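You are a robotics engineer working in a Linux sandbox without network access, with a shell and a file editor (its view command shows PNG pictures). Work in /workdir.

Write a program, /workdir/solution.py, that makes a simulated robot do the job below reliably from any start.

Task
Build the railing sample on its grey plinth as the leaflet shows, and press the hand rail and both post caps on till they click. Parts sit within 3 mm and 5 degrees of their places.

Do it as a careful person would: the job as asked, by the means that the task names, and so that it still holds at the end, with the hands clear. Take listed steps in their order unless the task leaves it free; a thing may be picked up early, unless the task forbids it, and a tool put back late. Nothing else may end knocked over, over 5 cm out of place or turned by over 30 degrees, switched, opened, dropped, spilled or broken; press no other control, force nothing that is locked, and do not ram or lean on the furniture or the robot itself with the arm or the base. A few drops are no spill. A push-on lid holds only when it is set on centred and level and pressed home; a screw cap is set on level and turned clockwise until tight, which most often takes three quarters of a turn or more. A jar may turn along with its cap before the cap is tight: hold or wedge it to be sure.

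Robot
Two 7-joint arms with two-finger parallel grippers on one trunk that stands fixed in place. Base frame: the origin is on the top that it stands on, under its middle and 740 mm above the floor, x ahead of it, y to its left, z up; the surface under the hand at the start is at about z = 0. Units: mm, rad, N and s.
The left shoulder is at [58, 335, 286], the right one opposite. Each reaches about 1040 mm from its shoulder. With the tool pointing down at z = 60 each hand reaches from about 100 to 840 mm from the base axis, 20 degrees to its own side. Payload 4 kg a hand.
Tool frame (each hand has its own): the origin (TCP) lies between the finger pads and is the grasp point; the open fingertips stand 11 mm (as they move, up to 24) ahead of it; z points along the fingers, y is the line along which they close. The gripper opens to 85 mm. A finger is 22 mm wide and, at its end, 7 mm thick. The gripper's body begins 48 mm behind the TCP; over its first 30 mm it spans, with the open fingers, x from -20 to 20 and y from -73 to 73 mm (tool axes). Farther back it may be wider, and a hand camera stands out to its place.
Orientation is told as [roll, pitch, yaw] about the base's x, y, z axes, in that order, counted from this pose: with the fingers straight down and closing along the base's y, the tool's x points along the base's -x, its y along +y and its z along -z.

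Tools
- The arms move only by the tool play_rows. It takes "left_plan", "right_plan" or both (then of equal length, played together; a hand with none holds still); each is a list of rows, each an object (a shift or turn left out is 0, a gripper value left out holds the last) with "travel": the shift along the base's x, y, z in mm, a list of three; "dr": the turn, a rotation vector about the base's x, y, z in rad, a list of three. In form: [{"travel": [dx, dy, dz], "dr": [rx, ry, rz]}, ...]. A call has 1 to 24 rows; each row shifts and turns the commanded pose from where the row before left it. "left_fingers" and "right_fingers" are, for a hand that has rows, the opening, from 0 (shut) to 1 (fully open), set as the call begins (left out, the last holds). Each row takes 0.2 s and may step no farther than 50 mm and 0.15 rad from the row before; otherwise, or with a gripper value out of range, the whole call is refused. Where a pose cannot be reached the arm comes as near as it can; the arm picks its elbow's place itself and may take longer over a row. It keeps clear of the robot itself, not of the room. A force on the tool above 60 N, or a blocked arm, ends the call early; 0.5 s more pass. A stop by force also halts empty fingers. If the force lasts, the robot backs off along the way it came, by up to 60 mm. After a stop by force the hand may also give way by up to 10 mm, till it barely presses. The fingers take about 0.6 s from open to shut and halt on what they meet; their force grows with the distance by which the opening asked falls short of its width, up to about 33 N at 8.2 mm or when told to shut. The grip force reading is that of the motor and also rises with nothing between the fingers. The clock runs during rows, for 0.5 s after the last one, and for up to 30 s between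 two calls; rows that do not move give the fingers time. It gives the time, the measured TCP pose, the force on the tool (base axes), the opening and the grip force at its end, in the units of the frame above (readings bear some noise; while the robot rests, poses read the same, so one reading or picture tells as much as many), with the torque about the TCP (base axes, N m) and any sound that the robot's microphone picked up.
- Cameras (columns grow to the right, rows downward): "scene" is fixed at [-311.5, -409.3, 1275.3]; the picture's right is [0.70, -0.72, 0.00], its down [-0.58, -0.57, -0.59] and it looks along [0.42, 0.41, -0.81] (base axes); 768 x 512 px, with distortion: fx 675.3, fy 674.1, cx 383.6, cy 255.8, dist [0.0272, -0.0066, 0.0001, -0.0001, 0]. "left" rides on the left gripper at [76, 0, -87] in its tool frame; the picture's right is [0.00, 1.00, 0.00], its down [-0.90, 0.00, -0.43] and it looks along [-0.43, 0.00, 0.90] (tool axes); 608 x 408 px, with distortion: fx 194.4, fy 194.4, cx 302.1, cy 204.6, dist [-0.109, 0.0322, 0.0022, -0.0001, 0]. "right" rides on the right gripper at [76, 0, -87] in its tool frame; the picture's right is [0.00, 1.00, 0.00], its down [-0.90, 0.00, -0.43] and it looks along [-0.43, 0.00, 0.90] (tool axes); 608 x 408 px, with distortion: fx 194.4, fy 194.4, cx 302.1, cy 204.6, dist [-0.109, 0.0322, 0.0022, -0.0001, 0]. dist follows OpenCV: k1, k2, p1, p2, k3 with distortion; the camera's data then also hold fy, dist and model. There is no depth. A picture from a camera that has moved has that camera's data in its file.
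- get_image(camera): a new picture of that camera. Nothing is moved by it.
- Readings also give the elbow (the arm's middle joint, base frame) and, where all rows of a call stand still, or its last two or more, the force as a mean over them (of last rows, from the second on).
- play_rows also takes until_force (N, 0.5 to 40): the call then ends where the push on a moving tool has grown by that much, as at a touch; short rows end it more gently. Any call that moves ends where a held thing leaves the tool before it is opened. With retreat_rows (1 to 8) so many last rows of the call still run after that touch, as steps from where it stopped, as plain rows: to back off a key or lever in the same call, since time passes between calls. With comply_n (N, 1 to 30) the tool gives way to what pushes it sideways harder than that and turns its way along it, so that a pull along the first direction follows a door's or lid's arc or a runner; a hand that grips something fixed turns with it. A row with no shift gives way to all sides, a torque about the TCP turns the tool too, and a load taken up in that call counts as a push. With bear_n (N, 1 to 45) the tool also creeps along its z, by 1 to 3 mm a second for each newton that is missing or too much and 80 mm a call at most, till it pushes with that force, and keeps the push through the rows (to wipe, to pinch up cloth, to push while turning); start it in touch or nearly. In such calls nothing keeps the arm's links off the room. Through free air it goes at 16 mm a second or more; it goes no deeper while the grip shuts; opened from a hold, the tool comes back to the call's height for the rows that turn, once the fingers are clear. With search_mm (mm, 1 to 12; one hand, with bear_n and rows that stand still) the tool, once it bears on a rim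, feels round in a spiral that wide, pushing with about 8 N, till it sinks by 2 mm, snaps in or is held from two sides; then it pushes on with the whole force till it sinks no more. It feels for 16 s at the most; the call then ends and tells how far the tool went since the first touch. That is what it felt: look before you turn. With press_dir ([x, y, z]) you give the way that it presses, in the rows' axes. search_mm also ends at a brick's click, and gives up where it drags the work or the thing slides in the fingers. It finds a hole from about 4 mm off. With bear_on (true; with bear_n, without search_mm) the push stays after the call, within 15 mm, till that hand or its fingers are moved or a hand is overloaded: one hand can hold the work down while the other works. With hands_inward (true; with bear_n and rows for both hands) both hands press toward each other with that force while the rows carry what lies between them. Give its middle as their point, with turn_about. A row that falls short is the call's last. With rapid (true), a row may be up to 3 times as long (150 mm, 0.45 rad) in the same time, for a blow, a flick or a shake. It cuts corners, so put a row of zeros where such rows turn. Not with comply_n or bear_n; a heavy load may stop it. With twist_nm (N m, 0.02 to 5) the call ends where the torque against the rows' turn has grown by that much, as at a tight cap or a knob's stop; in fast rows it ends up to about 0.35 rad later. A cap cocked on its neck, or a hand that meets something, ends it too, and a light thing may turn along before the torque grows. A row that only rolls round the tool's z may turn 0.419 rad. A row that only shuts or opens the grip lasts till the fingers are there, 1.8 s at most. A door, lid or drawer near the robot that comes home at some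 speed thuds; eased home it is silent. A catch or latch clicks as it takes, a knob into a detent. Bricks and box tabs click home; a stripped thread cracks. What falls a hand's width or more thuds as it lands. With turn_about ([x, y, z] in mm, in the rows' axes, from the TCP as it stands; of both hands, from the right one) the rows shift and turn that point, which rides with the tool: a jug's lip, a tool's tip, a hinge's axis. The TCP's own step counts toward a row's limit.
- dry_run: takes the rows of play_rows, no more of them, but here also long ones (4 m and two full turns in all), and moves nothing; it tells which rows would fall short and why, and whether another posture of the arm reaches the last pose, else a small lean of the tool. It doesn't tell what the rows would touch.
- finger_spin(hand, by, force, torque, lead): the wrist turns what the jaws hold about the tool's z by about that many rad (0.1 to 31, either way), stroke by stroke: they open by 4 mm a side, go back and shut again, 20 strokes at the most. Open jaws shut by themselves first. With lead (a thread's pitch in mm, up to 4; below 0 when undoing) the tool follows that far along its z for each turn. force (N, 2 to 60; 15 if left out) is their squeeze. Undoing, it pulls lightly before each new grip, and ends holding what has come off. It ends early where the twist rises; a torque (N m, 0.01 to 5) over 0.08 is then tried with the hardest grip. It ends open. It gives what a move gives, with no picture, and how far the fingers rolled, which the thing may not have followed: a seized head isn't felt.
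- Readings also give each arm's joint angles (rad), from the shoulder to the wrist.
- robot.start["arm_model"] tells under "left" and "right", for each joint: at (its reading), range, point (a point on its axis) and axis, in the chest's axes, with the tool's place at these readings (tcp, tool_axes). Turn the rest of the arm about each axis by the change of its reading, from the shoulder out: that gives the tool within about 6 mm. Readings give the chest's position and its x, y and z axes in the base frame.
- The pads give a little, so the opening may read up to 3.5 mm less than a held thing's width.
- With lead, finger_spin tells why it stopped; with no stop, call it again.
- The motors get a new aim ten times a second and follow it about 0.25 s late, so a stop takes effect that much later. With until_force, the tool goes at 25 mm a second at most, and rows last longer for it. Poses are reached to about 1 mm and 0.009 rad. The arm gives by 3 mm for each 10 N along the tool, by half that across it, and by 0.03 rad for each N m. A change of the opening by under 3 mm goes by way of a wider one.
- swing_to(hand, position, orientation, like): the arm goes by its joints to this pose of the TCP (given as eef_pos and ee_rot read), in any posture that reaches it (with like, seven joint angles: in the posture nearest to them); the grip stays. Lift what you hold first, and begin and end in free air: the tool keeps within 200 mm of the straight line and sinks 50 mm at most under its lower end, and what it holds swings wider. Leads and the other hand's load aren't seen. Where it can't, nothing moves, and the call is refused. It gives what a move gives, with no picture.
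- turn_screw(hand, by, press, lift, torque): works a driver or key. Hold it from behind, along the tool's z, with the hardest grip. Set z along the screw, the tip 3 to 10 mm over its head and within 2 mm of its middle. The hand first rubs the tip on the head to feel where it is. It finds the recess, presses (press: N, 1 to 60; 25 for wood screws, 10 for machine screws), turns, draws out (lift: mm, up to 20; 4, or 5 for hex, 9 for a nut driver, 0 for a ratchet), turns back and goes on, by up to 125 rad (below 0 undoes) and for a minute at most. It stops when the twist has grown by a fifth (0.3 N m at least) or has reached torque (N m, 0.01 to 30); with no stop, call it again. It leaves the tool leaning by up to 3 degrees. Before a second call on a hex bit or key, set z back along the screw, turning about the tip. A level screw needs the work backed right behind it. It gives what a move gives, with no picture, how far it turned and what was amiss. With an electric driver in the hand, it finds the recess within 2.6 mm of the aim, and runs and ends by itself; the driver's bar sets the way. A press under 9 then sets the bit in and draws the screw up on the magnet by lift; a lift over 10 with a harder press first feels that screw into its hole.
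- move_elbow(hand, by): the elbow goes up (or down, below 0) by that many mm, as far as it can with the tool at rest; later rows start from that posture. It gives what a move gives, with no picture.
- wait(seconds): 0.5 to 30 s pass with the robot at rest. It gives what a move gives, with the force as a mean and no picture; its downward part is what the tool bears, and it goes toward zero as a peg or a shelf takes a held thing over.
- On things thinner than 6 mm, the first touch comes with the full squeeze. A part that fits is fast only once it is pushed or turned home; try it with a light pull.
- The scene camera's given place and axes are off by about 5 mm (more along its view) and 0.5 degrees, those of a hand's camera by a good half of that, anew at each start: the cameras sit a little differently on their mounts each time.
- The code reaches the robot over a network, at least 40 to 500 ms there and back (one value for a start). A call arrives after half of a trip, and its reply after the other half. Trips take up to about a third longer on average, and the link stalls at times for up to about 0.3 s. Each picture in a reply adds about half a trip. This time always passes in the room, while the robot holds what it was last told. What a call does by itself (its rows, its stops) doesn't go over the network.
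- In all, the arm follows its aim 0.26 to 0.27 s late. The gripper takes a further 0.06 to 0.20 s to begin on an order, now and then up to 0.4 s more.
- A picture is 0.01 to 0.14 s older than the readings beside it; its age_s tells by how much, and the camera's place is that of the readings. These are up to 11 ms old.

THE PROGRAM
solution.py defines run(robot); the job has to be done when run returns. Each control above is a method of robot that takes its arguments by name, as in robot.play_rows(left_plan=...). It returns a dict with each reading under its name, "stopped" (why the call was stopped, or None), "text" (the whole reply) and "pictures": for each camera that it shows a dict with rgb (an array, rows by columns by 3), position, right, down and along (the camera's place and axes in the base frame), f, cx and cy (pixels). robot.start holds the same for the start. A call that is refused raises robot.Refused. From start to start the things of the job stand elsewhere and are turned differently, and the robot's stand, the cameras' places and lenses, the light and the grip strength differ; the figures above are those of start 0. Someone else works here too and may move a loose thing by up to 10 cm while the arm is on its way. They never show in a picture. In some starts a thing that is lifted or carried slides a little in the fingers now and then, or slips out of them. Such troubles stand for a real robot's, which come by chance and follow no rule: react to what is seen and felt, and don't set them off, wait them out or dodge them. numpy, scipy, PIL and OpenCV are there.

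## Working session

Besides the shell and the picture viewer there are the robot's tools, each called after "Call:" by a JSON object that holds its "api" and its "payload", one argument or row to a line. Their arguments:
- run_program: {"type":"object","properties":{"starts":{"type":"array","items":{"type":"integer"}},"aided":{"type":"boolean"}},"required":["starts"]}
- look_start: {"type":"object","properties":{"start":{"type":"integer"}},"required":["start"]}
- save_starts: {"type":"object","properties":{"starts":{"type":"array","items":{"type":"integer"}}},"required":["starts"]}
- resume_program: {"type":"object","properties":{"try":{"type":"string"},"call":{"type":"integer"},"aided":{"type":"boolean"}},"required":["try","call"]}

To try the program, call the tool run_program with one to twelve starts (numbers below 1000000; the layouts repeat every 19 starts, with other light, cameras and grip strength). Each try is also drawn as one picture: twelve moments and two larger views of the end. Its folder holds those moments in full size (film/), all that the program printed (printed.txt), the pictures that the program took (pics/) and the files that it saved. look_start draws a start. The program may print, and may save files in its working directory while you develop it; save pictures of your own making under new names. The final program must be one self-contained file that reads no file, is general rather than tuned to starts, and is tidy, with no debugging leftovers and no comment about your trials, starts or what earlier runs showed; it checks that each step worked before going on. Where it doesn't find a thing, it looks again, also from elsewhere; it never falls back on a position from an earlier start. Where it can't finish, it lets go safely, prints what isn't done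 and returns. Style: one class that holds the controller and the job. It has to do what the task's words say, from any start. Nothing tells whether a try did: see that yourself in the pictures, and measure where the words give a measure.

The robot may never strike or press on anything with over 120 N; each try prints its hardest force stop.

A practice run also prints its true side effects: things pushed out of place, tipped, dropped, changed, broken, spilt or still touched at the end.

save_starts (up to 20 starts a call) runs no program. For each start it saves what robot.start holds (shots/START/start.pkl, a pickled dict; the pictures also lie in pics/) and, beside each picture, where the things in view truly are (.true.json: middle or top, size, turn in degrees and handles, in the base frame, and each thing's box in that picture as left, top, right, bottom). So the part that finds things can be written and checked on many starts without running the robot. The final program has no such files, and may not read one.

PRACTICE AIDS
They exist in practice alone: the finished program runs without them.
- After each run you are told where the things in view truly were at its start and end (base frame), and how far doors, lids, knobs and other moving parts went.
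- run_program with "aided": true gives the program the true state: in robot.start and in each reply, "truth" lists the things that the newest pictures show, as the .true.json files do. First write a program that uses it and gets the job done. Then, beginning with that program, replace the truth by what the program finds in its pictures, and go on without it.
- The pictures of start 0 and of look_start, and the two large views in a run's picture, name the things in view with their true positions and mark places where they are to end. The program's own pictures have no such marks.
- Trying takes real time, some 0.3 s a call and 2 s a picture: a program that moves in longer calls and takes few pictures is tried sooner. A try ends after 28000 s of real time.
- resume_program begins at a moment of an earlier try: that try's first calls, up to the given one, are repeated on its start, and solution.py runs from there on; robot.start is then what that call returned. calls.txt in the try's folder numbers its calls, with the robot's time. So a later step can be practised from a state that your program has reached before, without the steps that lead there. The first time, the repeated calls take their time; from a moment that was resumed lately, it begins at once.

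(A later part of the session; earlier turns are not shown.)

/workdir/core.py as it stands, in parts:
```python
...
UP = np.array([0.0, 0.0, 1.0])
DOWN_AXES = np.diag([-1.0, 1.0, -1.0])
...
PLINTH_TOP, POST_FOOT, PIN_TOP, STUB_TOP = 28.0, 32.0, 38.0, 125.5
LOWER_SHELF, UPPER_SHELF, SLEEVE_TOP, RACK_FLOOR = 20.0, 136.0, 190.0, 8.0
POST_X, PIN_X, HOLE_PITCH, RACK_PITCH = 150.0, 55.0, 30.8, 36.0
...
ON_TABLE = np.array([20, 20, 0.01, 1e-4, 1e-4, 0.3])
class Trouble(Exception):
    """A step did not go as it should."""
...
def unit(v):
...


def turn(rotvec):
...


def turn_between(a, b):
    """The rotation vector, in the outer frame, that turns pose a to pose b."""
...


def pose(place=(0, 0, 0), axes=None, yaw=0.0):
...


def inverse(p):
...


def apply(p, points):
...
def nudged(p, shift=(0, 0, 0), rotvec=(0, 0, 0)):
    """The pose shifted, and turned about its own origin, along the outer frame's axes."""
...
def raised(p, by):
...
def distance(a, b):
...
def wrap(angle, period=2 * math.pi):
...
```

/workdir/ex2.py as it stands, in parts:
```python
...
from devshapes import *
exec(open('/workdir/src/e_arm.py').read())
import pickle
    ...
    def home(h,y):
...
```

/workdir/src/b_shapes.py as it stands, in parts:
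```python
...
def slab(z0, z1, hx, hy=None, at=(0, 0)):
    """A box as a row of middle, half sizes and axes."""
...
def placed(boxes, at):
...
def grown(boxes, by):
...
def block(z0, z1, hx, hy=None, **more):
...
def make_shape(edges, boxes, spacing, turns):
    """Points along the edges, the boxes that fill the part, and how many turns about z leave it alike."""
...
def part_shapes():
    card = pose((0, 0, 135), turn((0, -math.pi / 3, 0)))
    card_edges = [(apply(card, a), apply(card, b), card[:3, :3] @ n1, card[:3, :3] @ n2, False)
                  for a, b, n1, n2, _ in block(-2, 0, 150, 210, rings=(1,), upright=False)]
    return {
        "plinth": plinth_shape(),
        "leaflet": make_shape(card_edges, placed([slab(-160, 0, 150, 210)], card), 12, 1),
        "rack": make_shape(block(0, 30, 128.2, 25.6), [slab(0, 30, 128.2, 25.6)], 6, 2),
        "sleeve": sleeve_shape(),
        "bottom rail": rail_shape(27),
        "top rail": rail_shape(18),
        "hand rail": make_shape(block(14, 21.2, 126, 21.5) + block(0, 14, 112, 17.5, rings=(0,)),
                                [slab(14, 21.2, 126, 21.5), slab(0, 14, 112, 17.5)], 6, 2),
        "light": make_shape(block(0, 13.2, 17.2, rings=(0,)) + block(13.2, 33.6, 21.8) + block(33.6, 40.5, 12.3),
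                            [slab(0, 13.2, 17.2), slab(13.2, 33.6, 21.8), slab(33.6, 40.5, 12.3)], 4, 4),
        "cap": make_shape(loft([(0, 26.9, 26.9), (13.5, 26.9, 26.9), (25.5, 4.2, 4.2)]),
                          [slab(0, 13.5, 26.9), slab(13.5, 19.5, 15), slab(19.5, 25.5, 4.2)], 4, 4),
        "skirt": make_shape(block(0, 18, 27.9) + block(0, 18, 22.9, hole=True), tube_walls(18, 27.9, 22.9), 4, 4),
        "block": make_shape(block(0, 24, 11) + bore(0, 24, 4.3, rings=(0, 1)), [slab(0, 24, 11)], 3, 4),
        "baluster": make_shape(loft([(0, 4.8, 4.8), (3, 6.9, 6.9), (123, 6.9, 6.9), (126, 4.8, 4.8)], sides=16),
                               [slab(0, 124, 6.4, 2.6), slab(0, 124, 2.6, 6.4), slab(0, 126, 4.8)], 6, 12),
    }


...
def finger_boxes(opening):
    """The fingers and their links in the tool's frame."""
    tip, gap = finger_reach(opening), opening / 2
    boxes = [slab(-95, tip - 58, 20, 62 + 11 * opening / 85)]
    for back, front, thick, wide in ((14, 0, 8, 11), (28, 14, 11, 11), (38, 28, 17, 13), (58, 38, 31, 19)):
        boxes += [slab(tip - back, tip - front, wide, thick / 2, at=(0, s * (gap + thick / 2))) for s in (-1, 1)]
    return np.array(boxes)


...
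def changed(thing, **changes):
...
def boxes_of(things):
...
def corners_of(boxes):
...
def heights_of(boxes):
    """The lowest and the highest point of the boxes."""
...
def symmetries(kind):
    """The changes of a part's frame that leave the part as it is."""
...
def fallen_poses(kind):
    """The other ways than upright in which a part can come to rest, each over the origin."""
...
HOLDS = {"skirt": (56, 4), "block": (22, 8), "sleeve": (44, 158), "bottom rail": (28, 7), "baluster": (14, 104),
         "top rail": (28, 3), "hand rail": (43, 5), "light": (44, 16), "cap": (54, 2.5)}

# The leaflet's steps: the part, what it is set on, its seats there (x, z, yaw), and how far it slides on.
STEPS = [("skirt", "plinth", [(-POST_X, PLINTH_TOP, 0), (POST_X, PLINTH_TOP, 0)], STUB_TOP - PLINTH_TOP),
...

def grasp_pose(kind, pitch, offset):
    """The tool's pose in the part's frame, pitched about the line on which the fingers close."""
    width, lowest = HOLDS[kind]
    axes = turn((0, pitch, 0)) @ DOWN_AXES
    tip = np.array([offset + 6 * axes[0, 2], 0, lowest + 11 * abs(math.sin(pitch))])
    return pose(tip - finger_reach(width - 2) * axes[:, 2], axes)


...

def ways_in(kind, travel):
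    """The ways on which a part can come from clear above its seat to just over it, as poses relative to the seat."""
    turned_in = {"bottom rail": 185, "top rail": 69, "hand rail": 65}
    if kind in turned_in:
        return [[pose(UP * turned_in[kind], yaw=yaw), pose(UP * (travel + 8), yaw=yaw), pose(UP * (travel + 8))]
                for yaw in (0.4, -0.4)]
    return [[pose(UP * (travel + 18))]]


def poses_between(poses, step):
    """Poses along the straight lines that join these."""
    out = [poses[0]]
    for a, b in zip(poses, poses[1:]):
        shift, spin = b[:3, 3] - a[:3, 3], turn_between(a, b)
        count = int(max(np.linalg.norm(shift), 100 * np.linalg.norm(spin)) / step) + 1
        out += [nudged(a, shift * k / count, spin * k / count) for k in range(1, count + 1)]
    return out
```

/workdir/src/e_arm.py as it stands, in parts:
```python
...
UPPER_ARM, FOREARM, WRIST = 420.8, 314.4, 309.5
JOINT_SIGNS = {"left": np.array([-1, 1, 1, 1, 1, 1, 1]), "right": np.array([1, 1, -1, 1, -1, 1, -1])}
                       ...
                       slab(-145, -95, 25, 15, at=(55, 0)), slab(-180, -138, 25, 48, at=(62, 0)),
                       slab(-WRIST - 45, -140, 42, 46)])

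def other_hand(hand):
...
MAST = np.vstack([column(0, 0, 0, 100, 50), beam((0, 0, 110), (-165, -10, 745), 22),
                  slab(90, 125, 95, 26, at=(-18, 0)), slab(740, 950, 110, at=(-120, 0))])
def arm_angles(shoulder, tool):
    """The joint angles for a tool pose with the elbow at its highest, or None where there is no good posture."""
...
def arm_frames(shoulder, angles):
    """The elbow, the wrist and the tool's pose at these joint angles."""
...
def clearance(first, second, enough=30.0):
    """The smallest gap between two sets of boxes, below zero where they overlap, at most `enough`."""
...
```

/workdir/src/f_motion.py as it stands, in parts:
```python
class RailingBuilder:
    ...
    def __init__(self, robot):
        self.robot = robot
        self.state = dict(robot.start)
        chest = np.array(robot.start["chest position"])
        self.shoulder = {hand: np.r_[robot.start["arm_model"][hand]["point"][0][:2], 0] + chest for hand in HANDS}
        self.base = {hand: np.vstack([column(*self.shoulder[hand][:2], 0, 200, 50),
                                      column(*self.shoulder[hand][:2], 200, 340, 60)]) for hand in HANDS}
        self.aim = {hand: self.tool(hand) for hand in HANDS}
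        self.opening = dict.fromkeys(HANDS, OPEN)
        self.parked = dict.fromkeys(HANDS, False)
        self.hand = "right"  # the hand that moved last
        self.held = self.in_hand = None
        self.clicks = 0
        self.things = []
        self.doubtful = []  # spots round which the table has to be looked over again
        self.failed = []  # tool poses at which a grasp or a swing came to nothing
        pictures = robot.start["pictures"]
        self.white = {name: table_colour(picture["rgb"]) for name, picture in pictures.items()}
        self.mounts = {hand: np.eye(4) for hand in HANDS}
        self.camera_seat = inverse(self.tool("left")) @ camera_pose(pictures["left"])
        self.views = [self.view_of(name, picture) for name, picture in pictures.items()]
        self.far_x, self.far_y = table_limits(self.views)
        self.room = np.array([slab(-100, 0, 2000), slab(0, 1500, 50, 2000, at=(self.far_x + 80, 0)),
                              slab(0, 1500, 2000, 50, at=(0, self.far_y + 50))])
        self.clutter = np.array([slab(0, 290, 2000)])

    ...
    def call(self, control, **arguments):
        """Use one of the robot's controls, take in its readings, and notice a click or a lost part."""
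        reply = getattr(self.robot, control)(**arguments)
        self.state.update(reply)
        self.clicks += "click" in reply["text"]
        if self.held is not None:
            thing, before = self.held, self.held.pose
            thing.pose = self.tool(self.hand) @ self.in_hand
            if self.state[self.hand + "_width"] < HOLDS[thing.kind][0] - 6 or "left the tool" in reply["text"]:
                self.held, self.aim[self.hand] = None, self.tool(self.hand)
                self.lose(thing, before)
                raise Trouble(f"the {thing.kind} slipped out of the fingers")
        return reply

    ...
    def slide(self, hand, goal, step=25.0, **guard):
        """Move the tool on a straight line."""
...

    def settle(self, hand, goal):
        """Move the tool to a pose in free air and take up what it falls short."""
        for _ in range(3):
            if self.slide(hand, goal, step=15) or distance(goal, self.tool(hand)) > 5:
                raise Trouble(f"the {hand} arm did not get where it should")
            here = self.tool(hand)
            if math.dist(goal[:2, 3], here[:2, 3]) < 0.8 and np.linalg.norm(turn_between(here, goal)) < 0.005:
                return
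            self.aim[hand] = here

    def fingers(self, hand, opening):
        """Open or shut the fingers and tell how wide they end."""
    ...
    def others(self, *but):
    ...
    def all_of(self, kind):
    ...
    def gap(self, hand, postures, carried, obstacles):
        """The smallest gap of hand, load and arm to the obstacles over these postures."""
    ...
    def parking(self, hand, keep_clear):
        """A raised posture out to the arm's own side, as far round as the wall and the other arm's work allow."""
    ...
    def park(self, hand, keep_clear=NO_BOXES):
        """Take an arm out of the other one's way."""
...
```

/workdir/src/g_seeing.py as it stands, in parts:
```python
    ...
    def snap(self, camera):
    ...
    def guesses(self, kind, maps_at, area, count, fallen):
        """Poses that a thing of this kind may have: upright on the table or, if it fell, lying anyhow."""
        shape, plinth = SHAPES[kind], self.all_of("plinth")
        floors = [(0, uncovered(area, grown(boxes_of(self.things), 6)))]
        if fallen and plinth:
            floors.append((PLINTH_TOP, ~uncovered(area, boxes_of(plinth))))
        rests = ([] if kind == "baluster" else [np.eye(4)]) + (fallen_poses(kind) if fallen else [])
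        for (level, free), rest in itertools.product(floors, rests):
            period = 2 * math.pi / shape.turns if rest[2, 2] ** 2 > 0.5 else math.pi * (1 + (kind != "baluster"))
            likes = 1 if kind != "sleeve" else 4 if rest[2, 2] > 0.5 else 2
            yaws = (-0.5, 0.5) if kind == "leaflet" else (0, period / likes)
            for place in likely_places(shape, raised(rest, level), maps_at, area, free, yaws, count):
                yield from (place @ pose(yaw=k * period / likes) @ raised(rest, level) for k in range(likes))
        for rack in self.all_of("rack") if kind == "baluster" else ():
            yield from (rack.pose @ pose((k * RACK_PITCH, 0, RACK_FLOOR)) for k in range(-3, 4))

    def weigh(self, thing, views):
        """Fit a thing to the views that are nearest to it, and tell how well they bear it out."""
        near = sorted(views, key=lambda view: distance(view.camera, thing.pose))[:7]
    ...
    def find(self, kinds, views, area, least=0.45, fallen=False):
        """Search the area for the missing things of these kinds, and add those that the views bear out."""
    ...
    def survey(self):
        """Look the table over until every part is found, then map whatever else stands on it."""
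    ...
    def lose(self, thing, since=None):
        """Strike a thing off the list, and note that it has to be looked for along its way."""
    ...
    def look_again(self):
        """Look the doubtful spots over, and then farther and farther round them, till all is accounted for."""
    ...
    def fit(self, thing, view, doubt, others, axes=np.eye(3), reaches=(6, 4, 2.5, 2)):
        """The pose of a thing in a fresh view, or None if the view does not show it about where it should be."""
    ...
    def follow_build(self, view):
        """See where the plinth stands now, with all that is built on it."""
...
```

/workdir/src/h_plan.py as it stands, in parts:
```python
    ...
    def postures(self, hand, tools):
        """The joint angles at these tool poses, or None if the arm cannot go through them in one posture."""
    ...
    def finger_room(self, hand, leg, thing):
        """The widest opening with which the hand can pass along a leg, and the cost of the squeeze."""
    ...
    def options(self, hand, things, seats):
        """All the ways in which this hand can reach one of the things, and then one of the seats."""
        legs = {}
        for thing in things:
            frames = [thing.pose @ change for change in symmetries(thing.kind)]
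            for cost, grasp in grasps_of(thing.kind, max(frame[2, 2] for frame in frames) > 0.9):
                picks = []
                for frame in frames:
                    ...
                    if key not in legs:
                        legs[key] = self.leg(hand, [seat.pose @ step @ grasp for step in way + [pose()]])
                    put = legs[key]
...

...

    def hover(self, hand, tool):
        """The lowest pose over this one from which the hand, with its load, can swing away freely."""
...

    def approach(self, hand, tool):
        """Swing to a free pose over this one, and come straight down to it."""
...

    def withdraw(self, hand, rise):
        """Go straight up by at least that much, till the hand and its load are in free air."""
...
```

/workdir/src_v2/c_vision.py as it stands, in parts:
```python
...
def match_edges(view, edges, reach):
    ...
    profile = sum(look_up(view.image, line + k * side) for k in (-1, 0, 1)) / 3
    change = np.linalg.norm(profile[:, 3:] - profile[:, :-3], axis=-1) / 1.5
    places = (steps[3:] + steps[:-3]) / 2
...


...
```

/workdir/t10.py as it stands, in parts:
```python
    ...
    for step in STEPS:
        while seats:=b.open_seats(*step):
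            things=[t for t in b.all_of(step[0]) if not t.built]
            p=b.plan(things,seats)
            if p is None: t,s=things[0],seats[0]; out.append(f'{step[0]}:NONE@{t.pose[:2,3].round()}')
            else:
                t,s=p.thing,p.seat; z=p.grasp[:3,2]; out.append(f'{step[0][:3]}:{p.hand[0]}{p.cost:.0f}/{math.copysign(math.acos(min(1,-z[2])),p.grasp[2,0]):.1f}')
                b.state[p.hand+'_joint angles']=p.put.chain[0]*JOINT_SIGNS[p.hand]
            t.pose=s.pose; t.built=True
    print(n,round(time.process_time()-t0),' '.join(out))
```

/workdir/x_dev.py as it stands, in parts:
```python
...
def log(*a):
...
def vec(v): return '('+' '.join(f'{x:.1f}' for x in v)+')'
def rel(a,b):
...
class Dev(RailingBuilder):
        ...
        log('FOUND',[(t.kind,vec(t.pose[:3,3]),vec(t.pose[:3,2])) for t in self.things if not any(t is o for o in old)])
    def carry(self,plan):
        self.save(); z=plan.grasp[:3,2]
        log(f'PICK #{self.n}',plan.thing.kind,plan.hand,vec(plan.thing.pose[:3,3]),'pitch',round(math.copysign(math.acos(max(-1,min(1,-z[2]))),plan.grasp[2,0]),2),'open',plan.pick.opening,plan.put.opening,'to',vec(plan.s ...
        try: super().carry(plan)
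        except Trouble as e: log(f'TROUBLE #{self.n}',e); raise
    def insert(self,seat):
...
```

```bash
cd /workdir && python - <<'E'
def sub(path,a,b,n=1):
    s=open(path).read(); assert a in s,(path,a); open(path,'w').write(s.replace(a,b,n))
B='src/b_shapes.py'
sub(B,'''make_shape(block(14, 21.2, 126, 21.5) + block(0, 14, 112, 17.5, rings=(0,)),
                                [slab(14, 21.2, 126, 21.5)''','''make_shape(block(14, 21.2, 126, 21) + block(0, 14, 112, 17.5, rings=(0,)),
                                [slab(14, 21.2, 126, 21)''')
sub(B,'"hand rail": (43, 5)','"hand rail": (42, 5)')
sub(B,'boxes = [slab(-95, tip - 58, 20, 62 + 11 * opening / 85)]','boxes = [slab(-95, -46, 20, 62 + 11 * opening / 85)]')
sub(B,'(58, 38, 31, 19)','(tip + 46, 38, 31, 19)')
s=open(B).read()
i=s.index("# The leaflet's steps"); j=s.index('def grasp_pose')
s=s[:i]+'''# The leaflet's steps: the part, what it is set on, its seats there (x, z, yaw), and the heights over
# a seat at which it has to find its way into, onto or between something.
STEPS = [("skirt", "plinth", [(-POST_X, PLINTH_TOP, 0), (POST_X, PLINTH_TOP, 0)], (98, 4)),
         ("block", "plinth", [(-PIN_X, PLINTH_TOP, 0), (PIN_X, PLINTH_TOP, 0)], (10,)),
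         ("sleeve", "plinth", [(-POST_X, POST_FOOT, 0), (POST_X, POST_FOOT, math.pi)], (94, 14)),
         ("bottom rail", "plinth", [(0, POST_FOOT + LOWER_SHELF, 0)], (12,)),
         ("baluster", "bottom rail", [(k * HOLE_PITCH, 5, 0) for k in range(-3, 4)], (22,)),
         ("top rail", "plinth", [(0, POST_FOOT + UPPER_SHELF, 0)], (54, 15)),
         ("hand rail", "top rail", [(0, 4, 0)], (36, 14)),
         ("light", "sleeve", [(0, SLEEVE_TOP - 13.2, 0)], (13,)),
         ("cap", "light", [(0, 33.6, 0)], (8,))]
SNAPPING = ("hand rail", "cap")


'''+s[j:]
i=s.index("def ways_in"); j=s.index('def poses_between')
s=s[:i]+'''def new_seat(kind, host, offset, entries, final):
    """A place for a part, with its ways in as (height, yaw): the bottom rail turns in under the upper brackets."""
    ways = [[(entries[0] + 18, 0)]]
    if final and kind == "bottom rail":
        ways = [[(185, yaw), (20, yaw), (20, 0)] for yaw in (0.4, -0.4)]
    return SimpleNamespace(host=host, offset=offset, pose=host.pose @ offset, entries=entries, ways=ways, final=final)


def over_seat(seat, height, yaw=0.0):
    return nudged(seat.pose, UP * height, UP * yaw)


'''+s[j:]
open(B,'w').write(s)
sub('src/c_vision.py','''    change = np.linalg.norm(profile[:, 3:]''','''    redness = 450 * (profile[..., :1] - profile[..., 1:2]) / (profile.sum(-1, keepdims=True) + 60)  # blind to shadows
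    profile = np.concatenate([profile, redness], -1)
    change = np.linalg.norm(profile[:, 3:]''')
sub('src/e_arm.py','slab(-WRIST - 45, -140, 42, 46)])','slab(-220, -140, 42, 46), slab(-WRIST - 45, -220, 42, 46)])')
open('src/e_arm.py','a').write('''

# ---------------------------------------------------------------------------- carrying a part low

def relief(boxes, corner, size, underside=False):
    """A map in cells of 5 mm: the highest top of the boxes over each cell, or their lowest underside."""
    out = np.full(size, np.inf if underside else 0, np.float32)
    corners = corners_of(boxes)
    levels = corners[..., 2].min(1) if underside else corners[..., 2].max(1)
    for k in np.argsort(-levels if underside else levels):
        hull = cv2.convexHull(np.round((corners[k, :, 1::-1] - corner[::-1]) / 5 * 16).astype(np.int32))
        cv2.fillConvexPoly(out, hull, float(levels[k]), shift=4)
    return out


def low_track(start, goal, spin, load, part, obstacles, posture):
    """A part's poses from start to goal, as low as they can be, and over bare table where that is not far round.

    load holds the boxes of hand and part in the part's frame; posture gives the joint angles for a part's pose.
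    """
    line = (goal - start)[:2, 3]
    steps, turns = max(1, round(np.linalg.norm(line) / 25)), math.ceil(abs(spin) / 0.25)
    ahead, aside = line / steps, unit(line[::-1] * [1, -1]) * 25
    corner, span = start[:2, 3] - 2000, 72
    tops = cv2.dilate(relief(obstacles[corners_of(obstacles)[..., 2].min(1) < 280], corner, (800, 800)),
                      cv2.getStructuringElement(cv2.MORPH_ELLIPSE, (5, 5)))

    @functools.cache
    def undersides(k):
        frames = [pose(axes=turn(UP * spin * share) @ start[:3, :3])
                  for share in np.clip((k + np.array([-0.5, 0, 0.5])) / max(turns, 1), 0, 1)]
        return [relief(np.vstack([placed(boxes, frame) for frame in frames]), np.full(2, -5 * span),
                       (2 * span + 1,) * 2, underside=True) for boxes in (load, grown(part, 20))]

    @functools.cache
    def stop(i, j, k):
        place = start[:2, 3] + i * ahead + j * aside
        row, column = np.round((place - corner) / 5).astype(int)
        below = tops[row - span:row + span + 1, column - span:column + span + 1]
        hand, landing = undersides(k)
        at = pose((*place, (below - hand).max() + 14), turn(UP * spin * k / max(turns, 1)) @ start[:3, :3])
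        return at, posture(at), 1 + at[2, 3] / 50 + 3 * (below[landing < np.inf].max() > 0)

    queue, before, end = [(0.0, 0.0, (0, 0, 0), None)], {}, (steps, 0, turns)
    while queue and end not in before:
        _, spent, node, last = heapq.heappop(queue)
        at, angles, risk = stop(*node)
        if node in before or angles is None or (last and np.abs(angles - stop(*last)[1]).max() > 1):
            continue
        before[node] = last
        for move in itertools.product((-1, 0, 1), (-1, 0, 1), (0, 1)):
            i, j, k = onward = tuple(a + b for a, b in zip(node, move))
            if onward not in before and -4 <= i <= steps + 4 and abs(j) <= 8 and k <= turns:
                there, _, next_risk = stop(*onward)
                cost = spent + 25 * math.hypot(*move) * max(risk, next_risk) + abs(there[2, 3] - at[2, 3])
                heapq.heappush(queue, (cost + 32 * math.dist(onward, end), cost, onward, node))
    if end not in before:
        return None
    chain = [end]
    while before[chain[-1]]:
        chain.append(before[chain[-1]])
    track = [stop(*node)[0] for node in reversed(chain)]
    heights = ndimage.maximum_filter1d([at[2, 3] for at in track], 3)
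    return [start] + [raised(at, height - at[2, 3]) for at, height in zip(track, heights)] + [goal]
''')
F='src/f_motion.py'
sub(F,'self.lose(thing, before)','self.lose(thing, before if control == "swing_to" else None)')
sub(F,'self.held = self.in_hand = None','self.held = self.in_hand = self.gripped = None')
sub(F,'''    def settle(self''','''    def follow(self, hand, tools):
        """Move the tool gently through these poses."""
        tools = poses_between([self.aim[hand]] + tools, 15)
        for first in range(1, len(tools), 24):
            part = [self.aim[hand]] + tools[first:first + 24]
            rows = [{"travel": (b - a)[:3, 3].tolist(), "dr": turn_between(a, b).tolist()}
                    for a, b in zip(part, part[1:])]
            if self.move(hand, part[-1], "play_rows", **{hand + "_plan": rows}) or self.aim[hand] is not part[-1]:
                self.doubtful.append(self.tool(hand)[:2, 3])
                raise Trouble(f"the {hand} arm was held up on its way")

    def settle(self''')
sub(F,'''            if self.slide(hand, goal, step=15) or distance(goal, self.tool(hand)) > 5:
                raise Trouble(f"the {hand} arm did not get where it should")
''','''            self.follow(hand, [goal])
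''')
sub(B,'100 * np.linalg.norm(spin)) / step) + 1','150 * np.linalg.norm(spin)) / step) + 1')
H='src/h_plan.py'
sub(H,'[seat.pose @ step @ grasp for step in way + [pose()]]','[over_seat(seat, *step) @ grasp for step in way + [(0, 0)]]')
sub(H,'''    def withdraw(''','''    def bring(self, goal):
        """Carry the held part to a pose: level, slowly and low if there is such a way, else by swings."""
        hand, thing, grasp = self.hand, self.held, inverse(self.in_hand)
        carried, obstacles = self.carried(hand), self.obstacles(hand)
        there, track = arm_angles(self.shoulder[hand], goal @ grasp), None
        spin = turn_between(thing.pose, goal)
        if there is not None and math.dist(thing.pose[2, :3], goal[2, :3]) < 0.1:
            roll = (there - self.angles(hand)) @ [1, 0, 0, 0, 0, 0, -1]
            track = low_track(self.aim[hand] @ self.in_hand, goal, roll + wrap(spin[2] - roll), placed(carried, grasp),
                              thing.shape.boxes, obstacles, lambda at: arm_angles(self.shoulder[hand], at @ grasp))
        chain = track and self.postures(hand, poses_between([at @ grasp for at in track[1:-1]], 15))
        if chain and self.gap(hand, chain, carried, obstacles) > 4:
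            self.follow(hand, [at @ grasp for at in track[1:]])
        else:
            self.withdraw(hand, 15)
            self.approach(hand, goal @ grasp)

    def withdraw(''')
sub(H,'''    def hover(self''','''    def spare_seats(self, thing, near):
        """Free places to put a part down for the time being, nearest first: for each, its seats in all turns."""
        boxes = np.vstack([self.room[1:], self.clutter, MAST[:3], *self.base.values(), boxes_of(self.others(thing))])
        if thing.kind == "baluster":
            holes = [new_seat("baluster", rack, pose((k * RACK_PITCH, 0, RACK_FLOOR)), (22,), False)
                     for rack in self.all_of("rack") for k in range(-3, 4)]
            yield [hole for hole in holes if all(distance(hole.pose, other.pose) > 10 for other in self.others(thing))]
            return
        table, turns = SimpleNamespace(kind="table", pose=np.eye(4)), thing.shape.turns
        spots = np.mgrid[150:self.far_x - 80:60, -500:self.far_y - 100:60].reshape(2, -1).T
        for rest in [np.eye(4)] + [rest for rest in fallen_poses(thing.kind) if rest[2, 2] > thing.pose[2, 2] + 0.5]:
            found = 0
            for spot in sorted(spots, key=lambda spot: math.dist(spot, near)):
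                places = [pose((*spot, 0), yaw=k * math.pi / 4) @ rest for k in range(8 // turns if rest[2, 2] > 0.5 else 8)]
                places = [place for place in places if clearance(placed(thing.shape.boxes, place), boxes) > 25]
                if places and found < 12:
                    found += 1
                    yield [new_seat(thing.kind, table, place, (0,), False) for place in places]

    def plan_stopover(self, things, seats):
        """A plan to put a part down where, and how, one of the hands can take it on to its seat."""
        for thing in things:
            here = thing.pose
            for spares in self.spare_seats(thing, (here[:2, 3] + seats[0].pose[:2, 3]) / 2):
                useful = []
                for spare in spares:
                    thing.pose = spare.pose
                    useful += [spare] if spare.pose[2, 2] < 0.5 or self.plan([thing], seats) else []
                thing.pose = here
                plan = self.plan([thing], useful)
                if plan:
                    return plan
        return None

    def plan_put_down(self):
        """A plan to put the held part down as it is held."""
        hand, thing, grasp = self.hand, self.held, inverse(self.in_hand)
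        for spares in self.spare_seats(thing, thing.pose[:2, 3]):
            for spare in sorted(spares, key=lambda spare: np.linalg.norm(turn_between(thing.pose, spare.pose))):
                for change in symmetries(thing.kind):
                    seat = changed(spare, pose=spare.pose @ change, offset=spare.offset @ change)
                    put = self.leg(hand, [over_seat(seat, *step) @ grasp for step in seat.ways[0] + [(0, 0)]])
                    if put:
                        put.opening, _ = self.finger_room(hand, put, thing)
                    if put and put.opening:
                        return SimpleNamespace(hand=hand, seat=seat, way=seat.ways[0], put=put)
        return None

    def hover(self''')
G='src/g_seeing.py'
sub(G,'''            yield from (rack.pose @ pose((k * RACK_PITCH, 0, RACK_FLOOR)) for k in range(-3, 4))
''','''            yield from (rack.pose @ pose((k * RACK_PITCH, 0, RACK_FLOOR)) for k in range(-3, 4))
        for seat in self.open_seats(kind) if fallen else ():
            yield from (over_seat(seat, height) for height in (0, seat.entries[-1]))
''')
E
cat > src/i_handle.py <<'E'

    # ------------------------------------------------------------------------ picking up

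    def pick_up(self, plan):
        """Look at the part from over it, grip it and lift it off."""
        hand, thing, grasp, width = plan.hand, plan.thing, plan.grasp, HOLDS[plan.thing.kind][0]
        thing.pose = plan.frame
        self.fingers(hand, plan.pick.opening)
        tips = heights_of(placed(finger_boxes(plan.pick.opening), thing.pose @ grasp))[0]
        clear = min(heights_of(boxes_of([thing]))[1] - tips, 45) + 8
        self.approach(hand, raised(thing.pose @ grasp, clear + (70 if "rail" in thing.kind else 6)))
        racked = thing.kind == "baluster" and thing.pose[2, 2] > 0.9
        found = self.fit(thing, self.snap(hand), (4, 4, 0.01, 1e-4, 1e-4, 1e-4) if racked else ON_TABLE,
                         self.others(thing))
        if found is None:
            self.lose(thing)
            raise Trouble(f"the {thing.kind} is not where it was")
        thing.pose, tool = found, found @ grasp
        self.settle(hand, raised(tool, clear))
        if (self.slide(hand, tool, step=4, until_force=5) or self.force(hand) > 4
                or abs(self.fingers(hand, 0) - width) > 2.5):
            self.lose(thing)
            self.fingers(hand, plan.pick.opening)
            raise Trouble(f"the fingers did not get round the {thing.kind}")
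        in_hand, axes = inverse(self.tool(hand)) @ thing.pose, inverse(grasp)[:3, :3]
        axes = turn((0, Rotation.from_matrix(in_hand[:3, :3] @ axes.T).as_rotvec()[1], 0)) @ axes
        self.held, self.in_hand = thing, pose(in_hand[:3, 3] * (1, 0, 1), axes)
        self.gripped = self.seen_in_hand(self.snap(hand))
        if self.slide(hand, raised(self.aim[hand], 14), step=4, until_force=15):
            raise Trouble(f"the {thing.kind} cannot be lifted")

    def seen_in_hand(self, view):
        """The held part's pose in the tool's frame as the view shows it, or None."""
        tool, thing = self.tool(self.hand), self.held
        found = self.fit(thing, view, (4, 0.5, 4, 0.01, 0.15, 0.01), self.others(thing), tool[:3, :3], (10, 6, 4, 2.5, 2))
        return None if found is None else inverse(tool) @ found

    def check_hold(self, view):
        """See whether the part has slid in the fingers since it was gripped, and allow for it."""
        now, inner = self.seen_in_hand(view), self.held.shape.inner
        if now is not None:
            before = self.in_hand if self.gripped is None else self.gripped
            if np.linalg.norm(apply(now, inner) - apply(before, inner), axis=1).max() > 1.5:
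                self.in_hand, self.gripped = now @ inverse(before) @ self.in_hand, now
                self.held.pose = self.tool(self.hand) @ self.in_hand

    # ------------------------------------------------------------------------ setting on

    def take_aim(self, seat):
        """Look at the held part and at what it is to be set on."""
        view, host = self.snap(self.hand), seat.host
        self.check_hold(view)
        if seat.final:
            self.follow_build(view)
        if host.kind not in ("table", "plinth"):
            doubt = (1, 1, 0.1, 0.002, 0.002, 0.01) if seat.final else ON_TABLE
            found = self.fit(host, view, doubt, self.others(host), reaches=(3, 2, 2))
            host.pose = host.pose if found is None else found
        seat.pose = host.pose @ seat.offset

    def shift_part(self, goal, step, force):
        """Move the held part towards a pose; tell whether it met that much resistance."""
        return self.slide(self.hand, goal @ inverse(self.in_hand), step, until_force=force)

    def height_over(self, seat):
        return self.held.pose[2, 3] - seat.pose[2, 3]

    def lower(self, seat):
        """Bring the held part down till it bears, slowly wherever it has to enter."""
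        stages = [(seat.entries[0] - 10, 2), (seat.entries[-1] + 5, 5)] * (len(seat.entries) > 1)
        for height, step in [stage for stage in stages if stage[0] < self.height_over(seat) - 2] + [(-6, 2)]:
            if self.shift_part(over_seat(seat, height), step, 5):
                break

    def probe(self, seat):
        """Try round about the place where the held part is blocked; tell whether it has found its way on."""
        blocked, aimed = self.height_over(seat), seat.pose
        ring = [(1, 0), (-1, 0), (0, 1), (0, -1), (0.7, 0.7), (-0.7, -0.7), (0.7, -0.7), (-0.7, 0.7)]
        for radius, (x, y) in itertools.product((1.3, 2.6), ring):
            seat.pose = aimed @ pose((radius * x, radius * y, 0))
            self.shift_part(over_seat(seat, blocked + 2.5), 1.5, 4)
            self.shift_part(over_seat(seat, blocked - 6), 1.5, 5)
            if self.height_over(seat) < blocked - 2.5:
                return True
        seat.pose = aimed
        return False

    def press_home(self, seat):
        """Push the held part home: lightly, or harder and harder till it clicks; tell whether it is home."""
        clicks, snaps = self.clicks, seat.final and self.held.kind in SNAPPING
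        for force in (15, 25, 38) if snaps else (10,):
            if self.clicks == clicks:
                self.shift_part(over_seat(seat, -force / 2 - 6), 1.5, force)
        return self.clicks > clicks or not snaps

    def insert(self, seat):
        """Set the held part on from just over its seat, and push it home; tell whether it got there."""
        self.settle(self.hand, over_seat(seat, seat.entries[0] + 5) @ inverse(self.in_hand))
        clicks = self.clicks
        for _ in range(3):
            self.lower(seat)
            if self.height_over(seat) < (5 if self.held.kind in SNAPPING else 2.5):
                return self.press_home(seat) or self.clicks > clicks
            if not self.probe(seat):
                break
        return False

    def set_on(self, plan):
        """Carry the held part to its seat, set it on, let go, and see that it stays there."""
        hand, thing, seat, way = plan.hand, self.held, plan.seat, plan.way
        if math.dist(thing.pose[:2, 3], seat.pose[:2, 3]) < 10:
            self.shift_part(over_seat(seat, *way[-1]), 5, 8)
        else:
            self.bring(over_seat(seat, *way[0]))
        for _ in range(3):
            if len(way) > 1 and self.height_over(seat) > way[1][0] + 20:
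                self.shift_part(over_seat(seat, *way[1]), 6, 4)
            self.take_aim(seat)
            if not any(self.shift_part(over_seat(seat, *step), 4, 4) for step in way[1:]) and self.insert(seat):
                break
            for step in way[:0:-1] or way:
                self.shift_part(over_seat(seat, *step), 5, 8)
        else:
            self.shift_part(over_seat(seat, *way[0]), 6, 8)
            raise Trouble(f"the {thing.kind} does not go on")
        self.held = None
        self.fingers(hand, plan.put.opening)
        self.withdraw(hand, 60)
        found = self.fit(thing, self.snap(hand), (2, 2, 2, 0.02, 0.02, 0.05), self.others(thing))
        if found is None:
            self.lose(thing)
            raise Trouble(f"the {thing.kind} did not stay where it was set")
        thing.pose, thing.built = seat.host.pose @ seat.offset, seat.final

    # ------------------------------------------------------------------------ the job

    def open_seats(self, kind):
        """The seats for this kind of part that are ready and still empty."""
        seats = [new_seat(kind, host, pose((x, 0, z), yaw=yaw), entries, True)
                 for part, host_kind, places, entries in STEPS if part == kind for x, z, yaw in places
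                 for host in self.all_of(host_kind) if host.built or host_kind == "plinth"]
        return [seat for seat in seats
                if not any(thing.built and distance(thing.pose, seat.pose) < 12 for thing in self.all_of(kind))]

    def carry(self, plan):
        """Do one plan, and remember the tool's pose at which it went wrong, if it does."""
        leg = plan.pick
        try:
            self.park(other_hand(plan.hand), plan.room)
            self.pick_up(plan)
            leg = plan.put
            self.set_on(plan)
        except Trouble:
            self.failed.append(leg.tools[-1])
            raise

    def recover(self):
        """Get the hand empty and clear, and find out how things stand."""
        if self.held is not None:
            plan = self.plan_put_down()
            if plan is None:
                raise Trouble(f"there is no room to put the {self.held.kind} down")
            self.set_on(plan)
        self.withdraw(self.hand, 40)
        if self.doubtful:
            self.look_again()

    def add_part(self, kind):
        """Set one part of this kind on, or bring it to where it can be taken from."""
        things, seats = [thing for thing in self.all_of(kind) if not thing.built], self.open_seats(kind)
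        if not things:
            raise Trouble(f"no {kind} is to be found")
        plan = self.plan(things, seats) or self.plan_stopover(things, seats)
        if plan is None:
            raise Trouble(f"no grasp suits the {kind}")
        self.carry(plan)

    def build(self):
        self.survey()
        for kind, *_ in STEPS:
            troubles, unsettled = 0, False
            while self.open_seats(kind):
                try:
                    if unsettled:
                        self.recover()
                    unsettled = False
                    self.add_part(kind)
                except Trouble as trouble:
                    troubles, unsettled = troubles + 1, True
                    if troubles > 6:
                        raise
                    print(f"Trying again: {trouble}.")
E
python - <<'E'
def sub(path,a,b,n=1):
    s=open(path).read(); assert a in s,(path,a); open(path,'w').write(s.replace(a,b,n))
sub('/workdir/src/f_motion.py','''                self.held, self.aim[self.hand] = None, self.tool(self.hand)
''','''                self.held, self.aim[self.hand] = None, self.tool(self.hand)
                self.fingers(self.hand, HOLDS[thing.kind][0] + 5)
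''')
sub('/workdir/x_dev.py',"    def carry(self,plan):",'''    def find(self,kinds,views,area,least=0.45,fallen=False):
        if fallen: pickle.dump(([changed(v,image=v.image.clip(0,255).astype(np.uint8),open=None) for v in views],area,self.things),open(f'look_{self.n}.pkl','wb'))
        return super().find(kinds,views,area,least,fallen)
    def withdraw(self,hand,rise):
        if self.held is not None: log('SWINGCARRY',self.held.kind)
        return super().withdraw(hand,rise)
    def probe(self,seat):
        a=seat.pose; h=self.height_over(seat); r=super().probe(seat); log(f'PROBE #{self.n} {self.held.kind} at {h:.1f}',r,rel(a,seat.pose)); return r
    def check_hold(self,view):
        a=self.in_hand; g=self.gripped; super().check_hold(view)
        if self.in_hand is not a: log(f'SLID #{self.n}',self.held.kind,rel(a,self.in_hand))
    def carry(self,plan):''')
sub('/workdir/x_dev.py',"        try: super().carry(plan)\n        except Trouble as e: log(f'TROUBLE #{self.n}',e); raise","        try: super().carry(plan)\n        except Trouble as e: log(f'TROUBLE #{self.n}',e,'at',vec(self.tool(self.hand)[:3,3])); raise")
sub('/workdir/t10.py','b.open_seats(*step)','b.open_seats(step[0])')
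sub('/workdir/t10.py',"""            p=b.plan(things,seats)
""","""            p=b.plan(things,seats) or b.plan_stopover(things,seats)
            if p:
                h=p.hand; b.hand=h; b.held=p.thing; b.in_hand=inverse(p.grasp); p.thing.pose=raised(p.frame,14); b.opening[h]=HOLDS[step[0]][0]
                def put(hand,q):
                    T=arm_frames(b.shoulder[hand],q)[2]; b.aim[hand]=T; b.state[hand+'_joint angles']=q*JOINT_SIGNS[hand]; b.state[hand+'_eef_pos']=T[:3,3]; b.state[hand+'_ee_rot']=Rotation.from_matrix(T[:3,:3]@DOWN_AXES).as_euler('xyz')
                put(other_hand(h),b.parking(other_hand(h),p.room)); put(h,arm_angles(b.shoulder[h],p.thing.pose@p.grasp))
                res=[]; b.follow=lambda hand,tools:res.append(np.array([(t@b.in_hand)[:3,3] for t in tools])); b.withdraw=b.approach=lambda *a:None
                t1=time.process_time(); b.bring(over_seat(p.seat,*p.way[0])); b.held=None
                info='SWING' if not res else f"L{np.linalg.norm(np.diff(res[0][:,:2],axis=0),axis=1).sum():.0f}/{math.dist(res[0][0,:2],res[0][-1,:2]):.0f}z{np.median(res[0][:,2]):.0f}"
                info+=f"t{time.process_time()-t1:.0f}" if time.process_time()-t1>1.5 else ''
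""")
sub('/workdir/t10.py',"""f'{step[0][:3]}:{p.hand[0]}{p.cost:.0f}/{math.copysign(math.acos(min(1,-z[2])),p.grasp[2,0]):.1f}')""","""f'{step[0][:3]}{"" if s.final else "STOP"}:{info}')""")
sub('/workdir/t10.py',"t.built=True","t.built=s.final")
E
python build.py x_dev.py && python t10.py 0 2 10 16
```

```text
0 21 ski:L270/210z68 ski:L167/167z139 blo:L259/217z44 blo:L365/284z40 sle:L388/326z14 sle:L539/320z14t2 bot:L250/250z236 bal:L373/196z44 bal:L380/223z28 bal:L422/265z18 bal:L449/309z14 bal:L456/314z14 bal:L445/384z14 bal:L437/375z14 top:L332/332z236 han:L451/415z236 lig:L454/331z44 ligSTOP:L177/177z14 lig:L260/239z189 cap:L423/362z14 cap:L429/345z207
2 18 ski:L124/124z139 ski:L150/150z139 blo:L237/215z34 blo:L339/227z14 sle:L240/218z14 sle:SWING bot:L266/266z236 bal:L516/288z14 bal:L446/305z18 bal:L491/336z14 bal:L519/371z14 bal:L461/398z14 bal:L685/433z14 bal:L512/470z26 top:L339/318z236 han:L393/393z236 lig:L225/148z120 lig:L246/186z192 cap:SWING cap:L446/385z14
10 19 ski:L148/148z139 ski:L310/267z28 blo:L321/301z54 blo:L208/208z38 sle:L291/230z83 sle:L325/325z53 bot:L256/256z236 bal:L420/260z37 bal:L451/310z18 bal:L532/469z14 bal:L559/417z14 bal:L600/473z14 bal:L590/528z14 bal:L582/485z14 top:L377/357z236 han:SWING lig:L181/161z229 lig:L744/662z14t2 cap:L199/199z218 cap:L596/535z207
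16 27 ski:L301/261z54 skiSTOP:L129/129z14 ski:L216/195z170 blo:L307/231z43 blo:L186/186z42 sle:L168/112z14 sle:L565/466z14 bot:L253/253z236 bal:L465/323z14 bal:L492/351z14 bal:L524/383z14 bal:L582/420z14 bal:L620/459z14 bal:L669/500z14 bal:L754/544z14 top:L526/322z42 han:L605/433z40 lig:L391/329z14 lig:L431/368z14 cap:L123/123z263 cap:SWING
```

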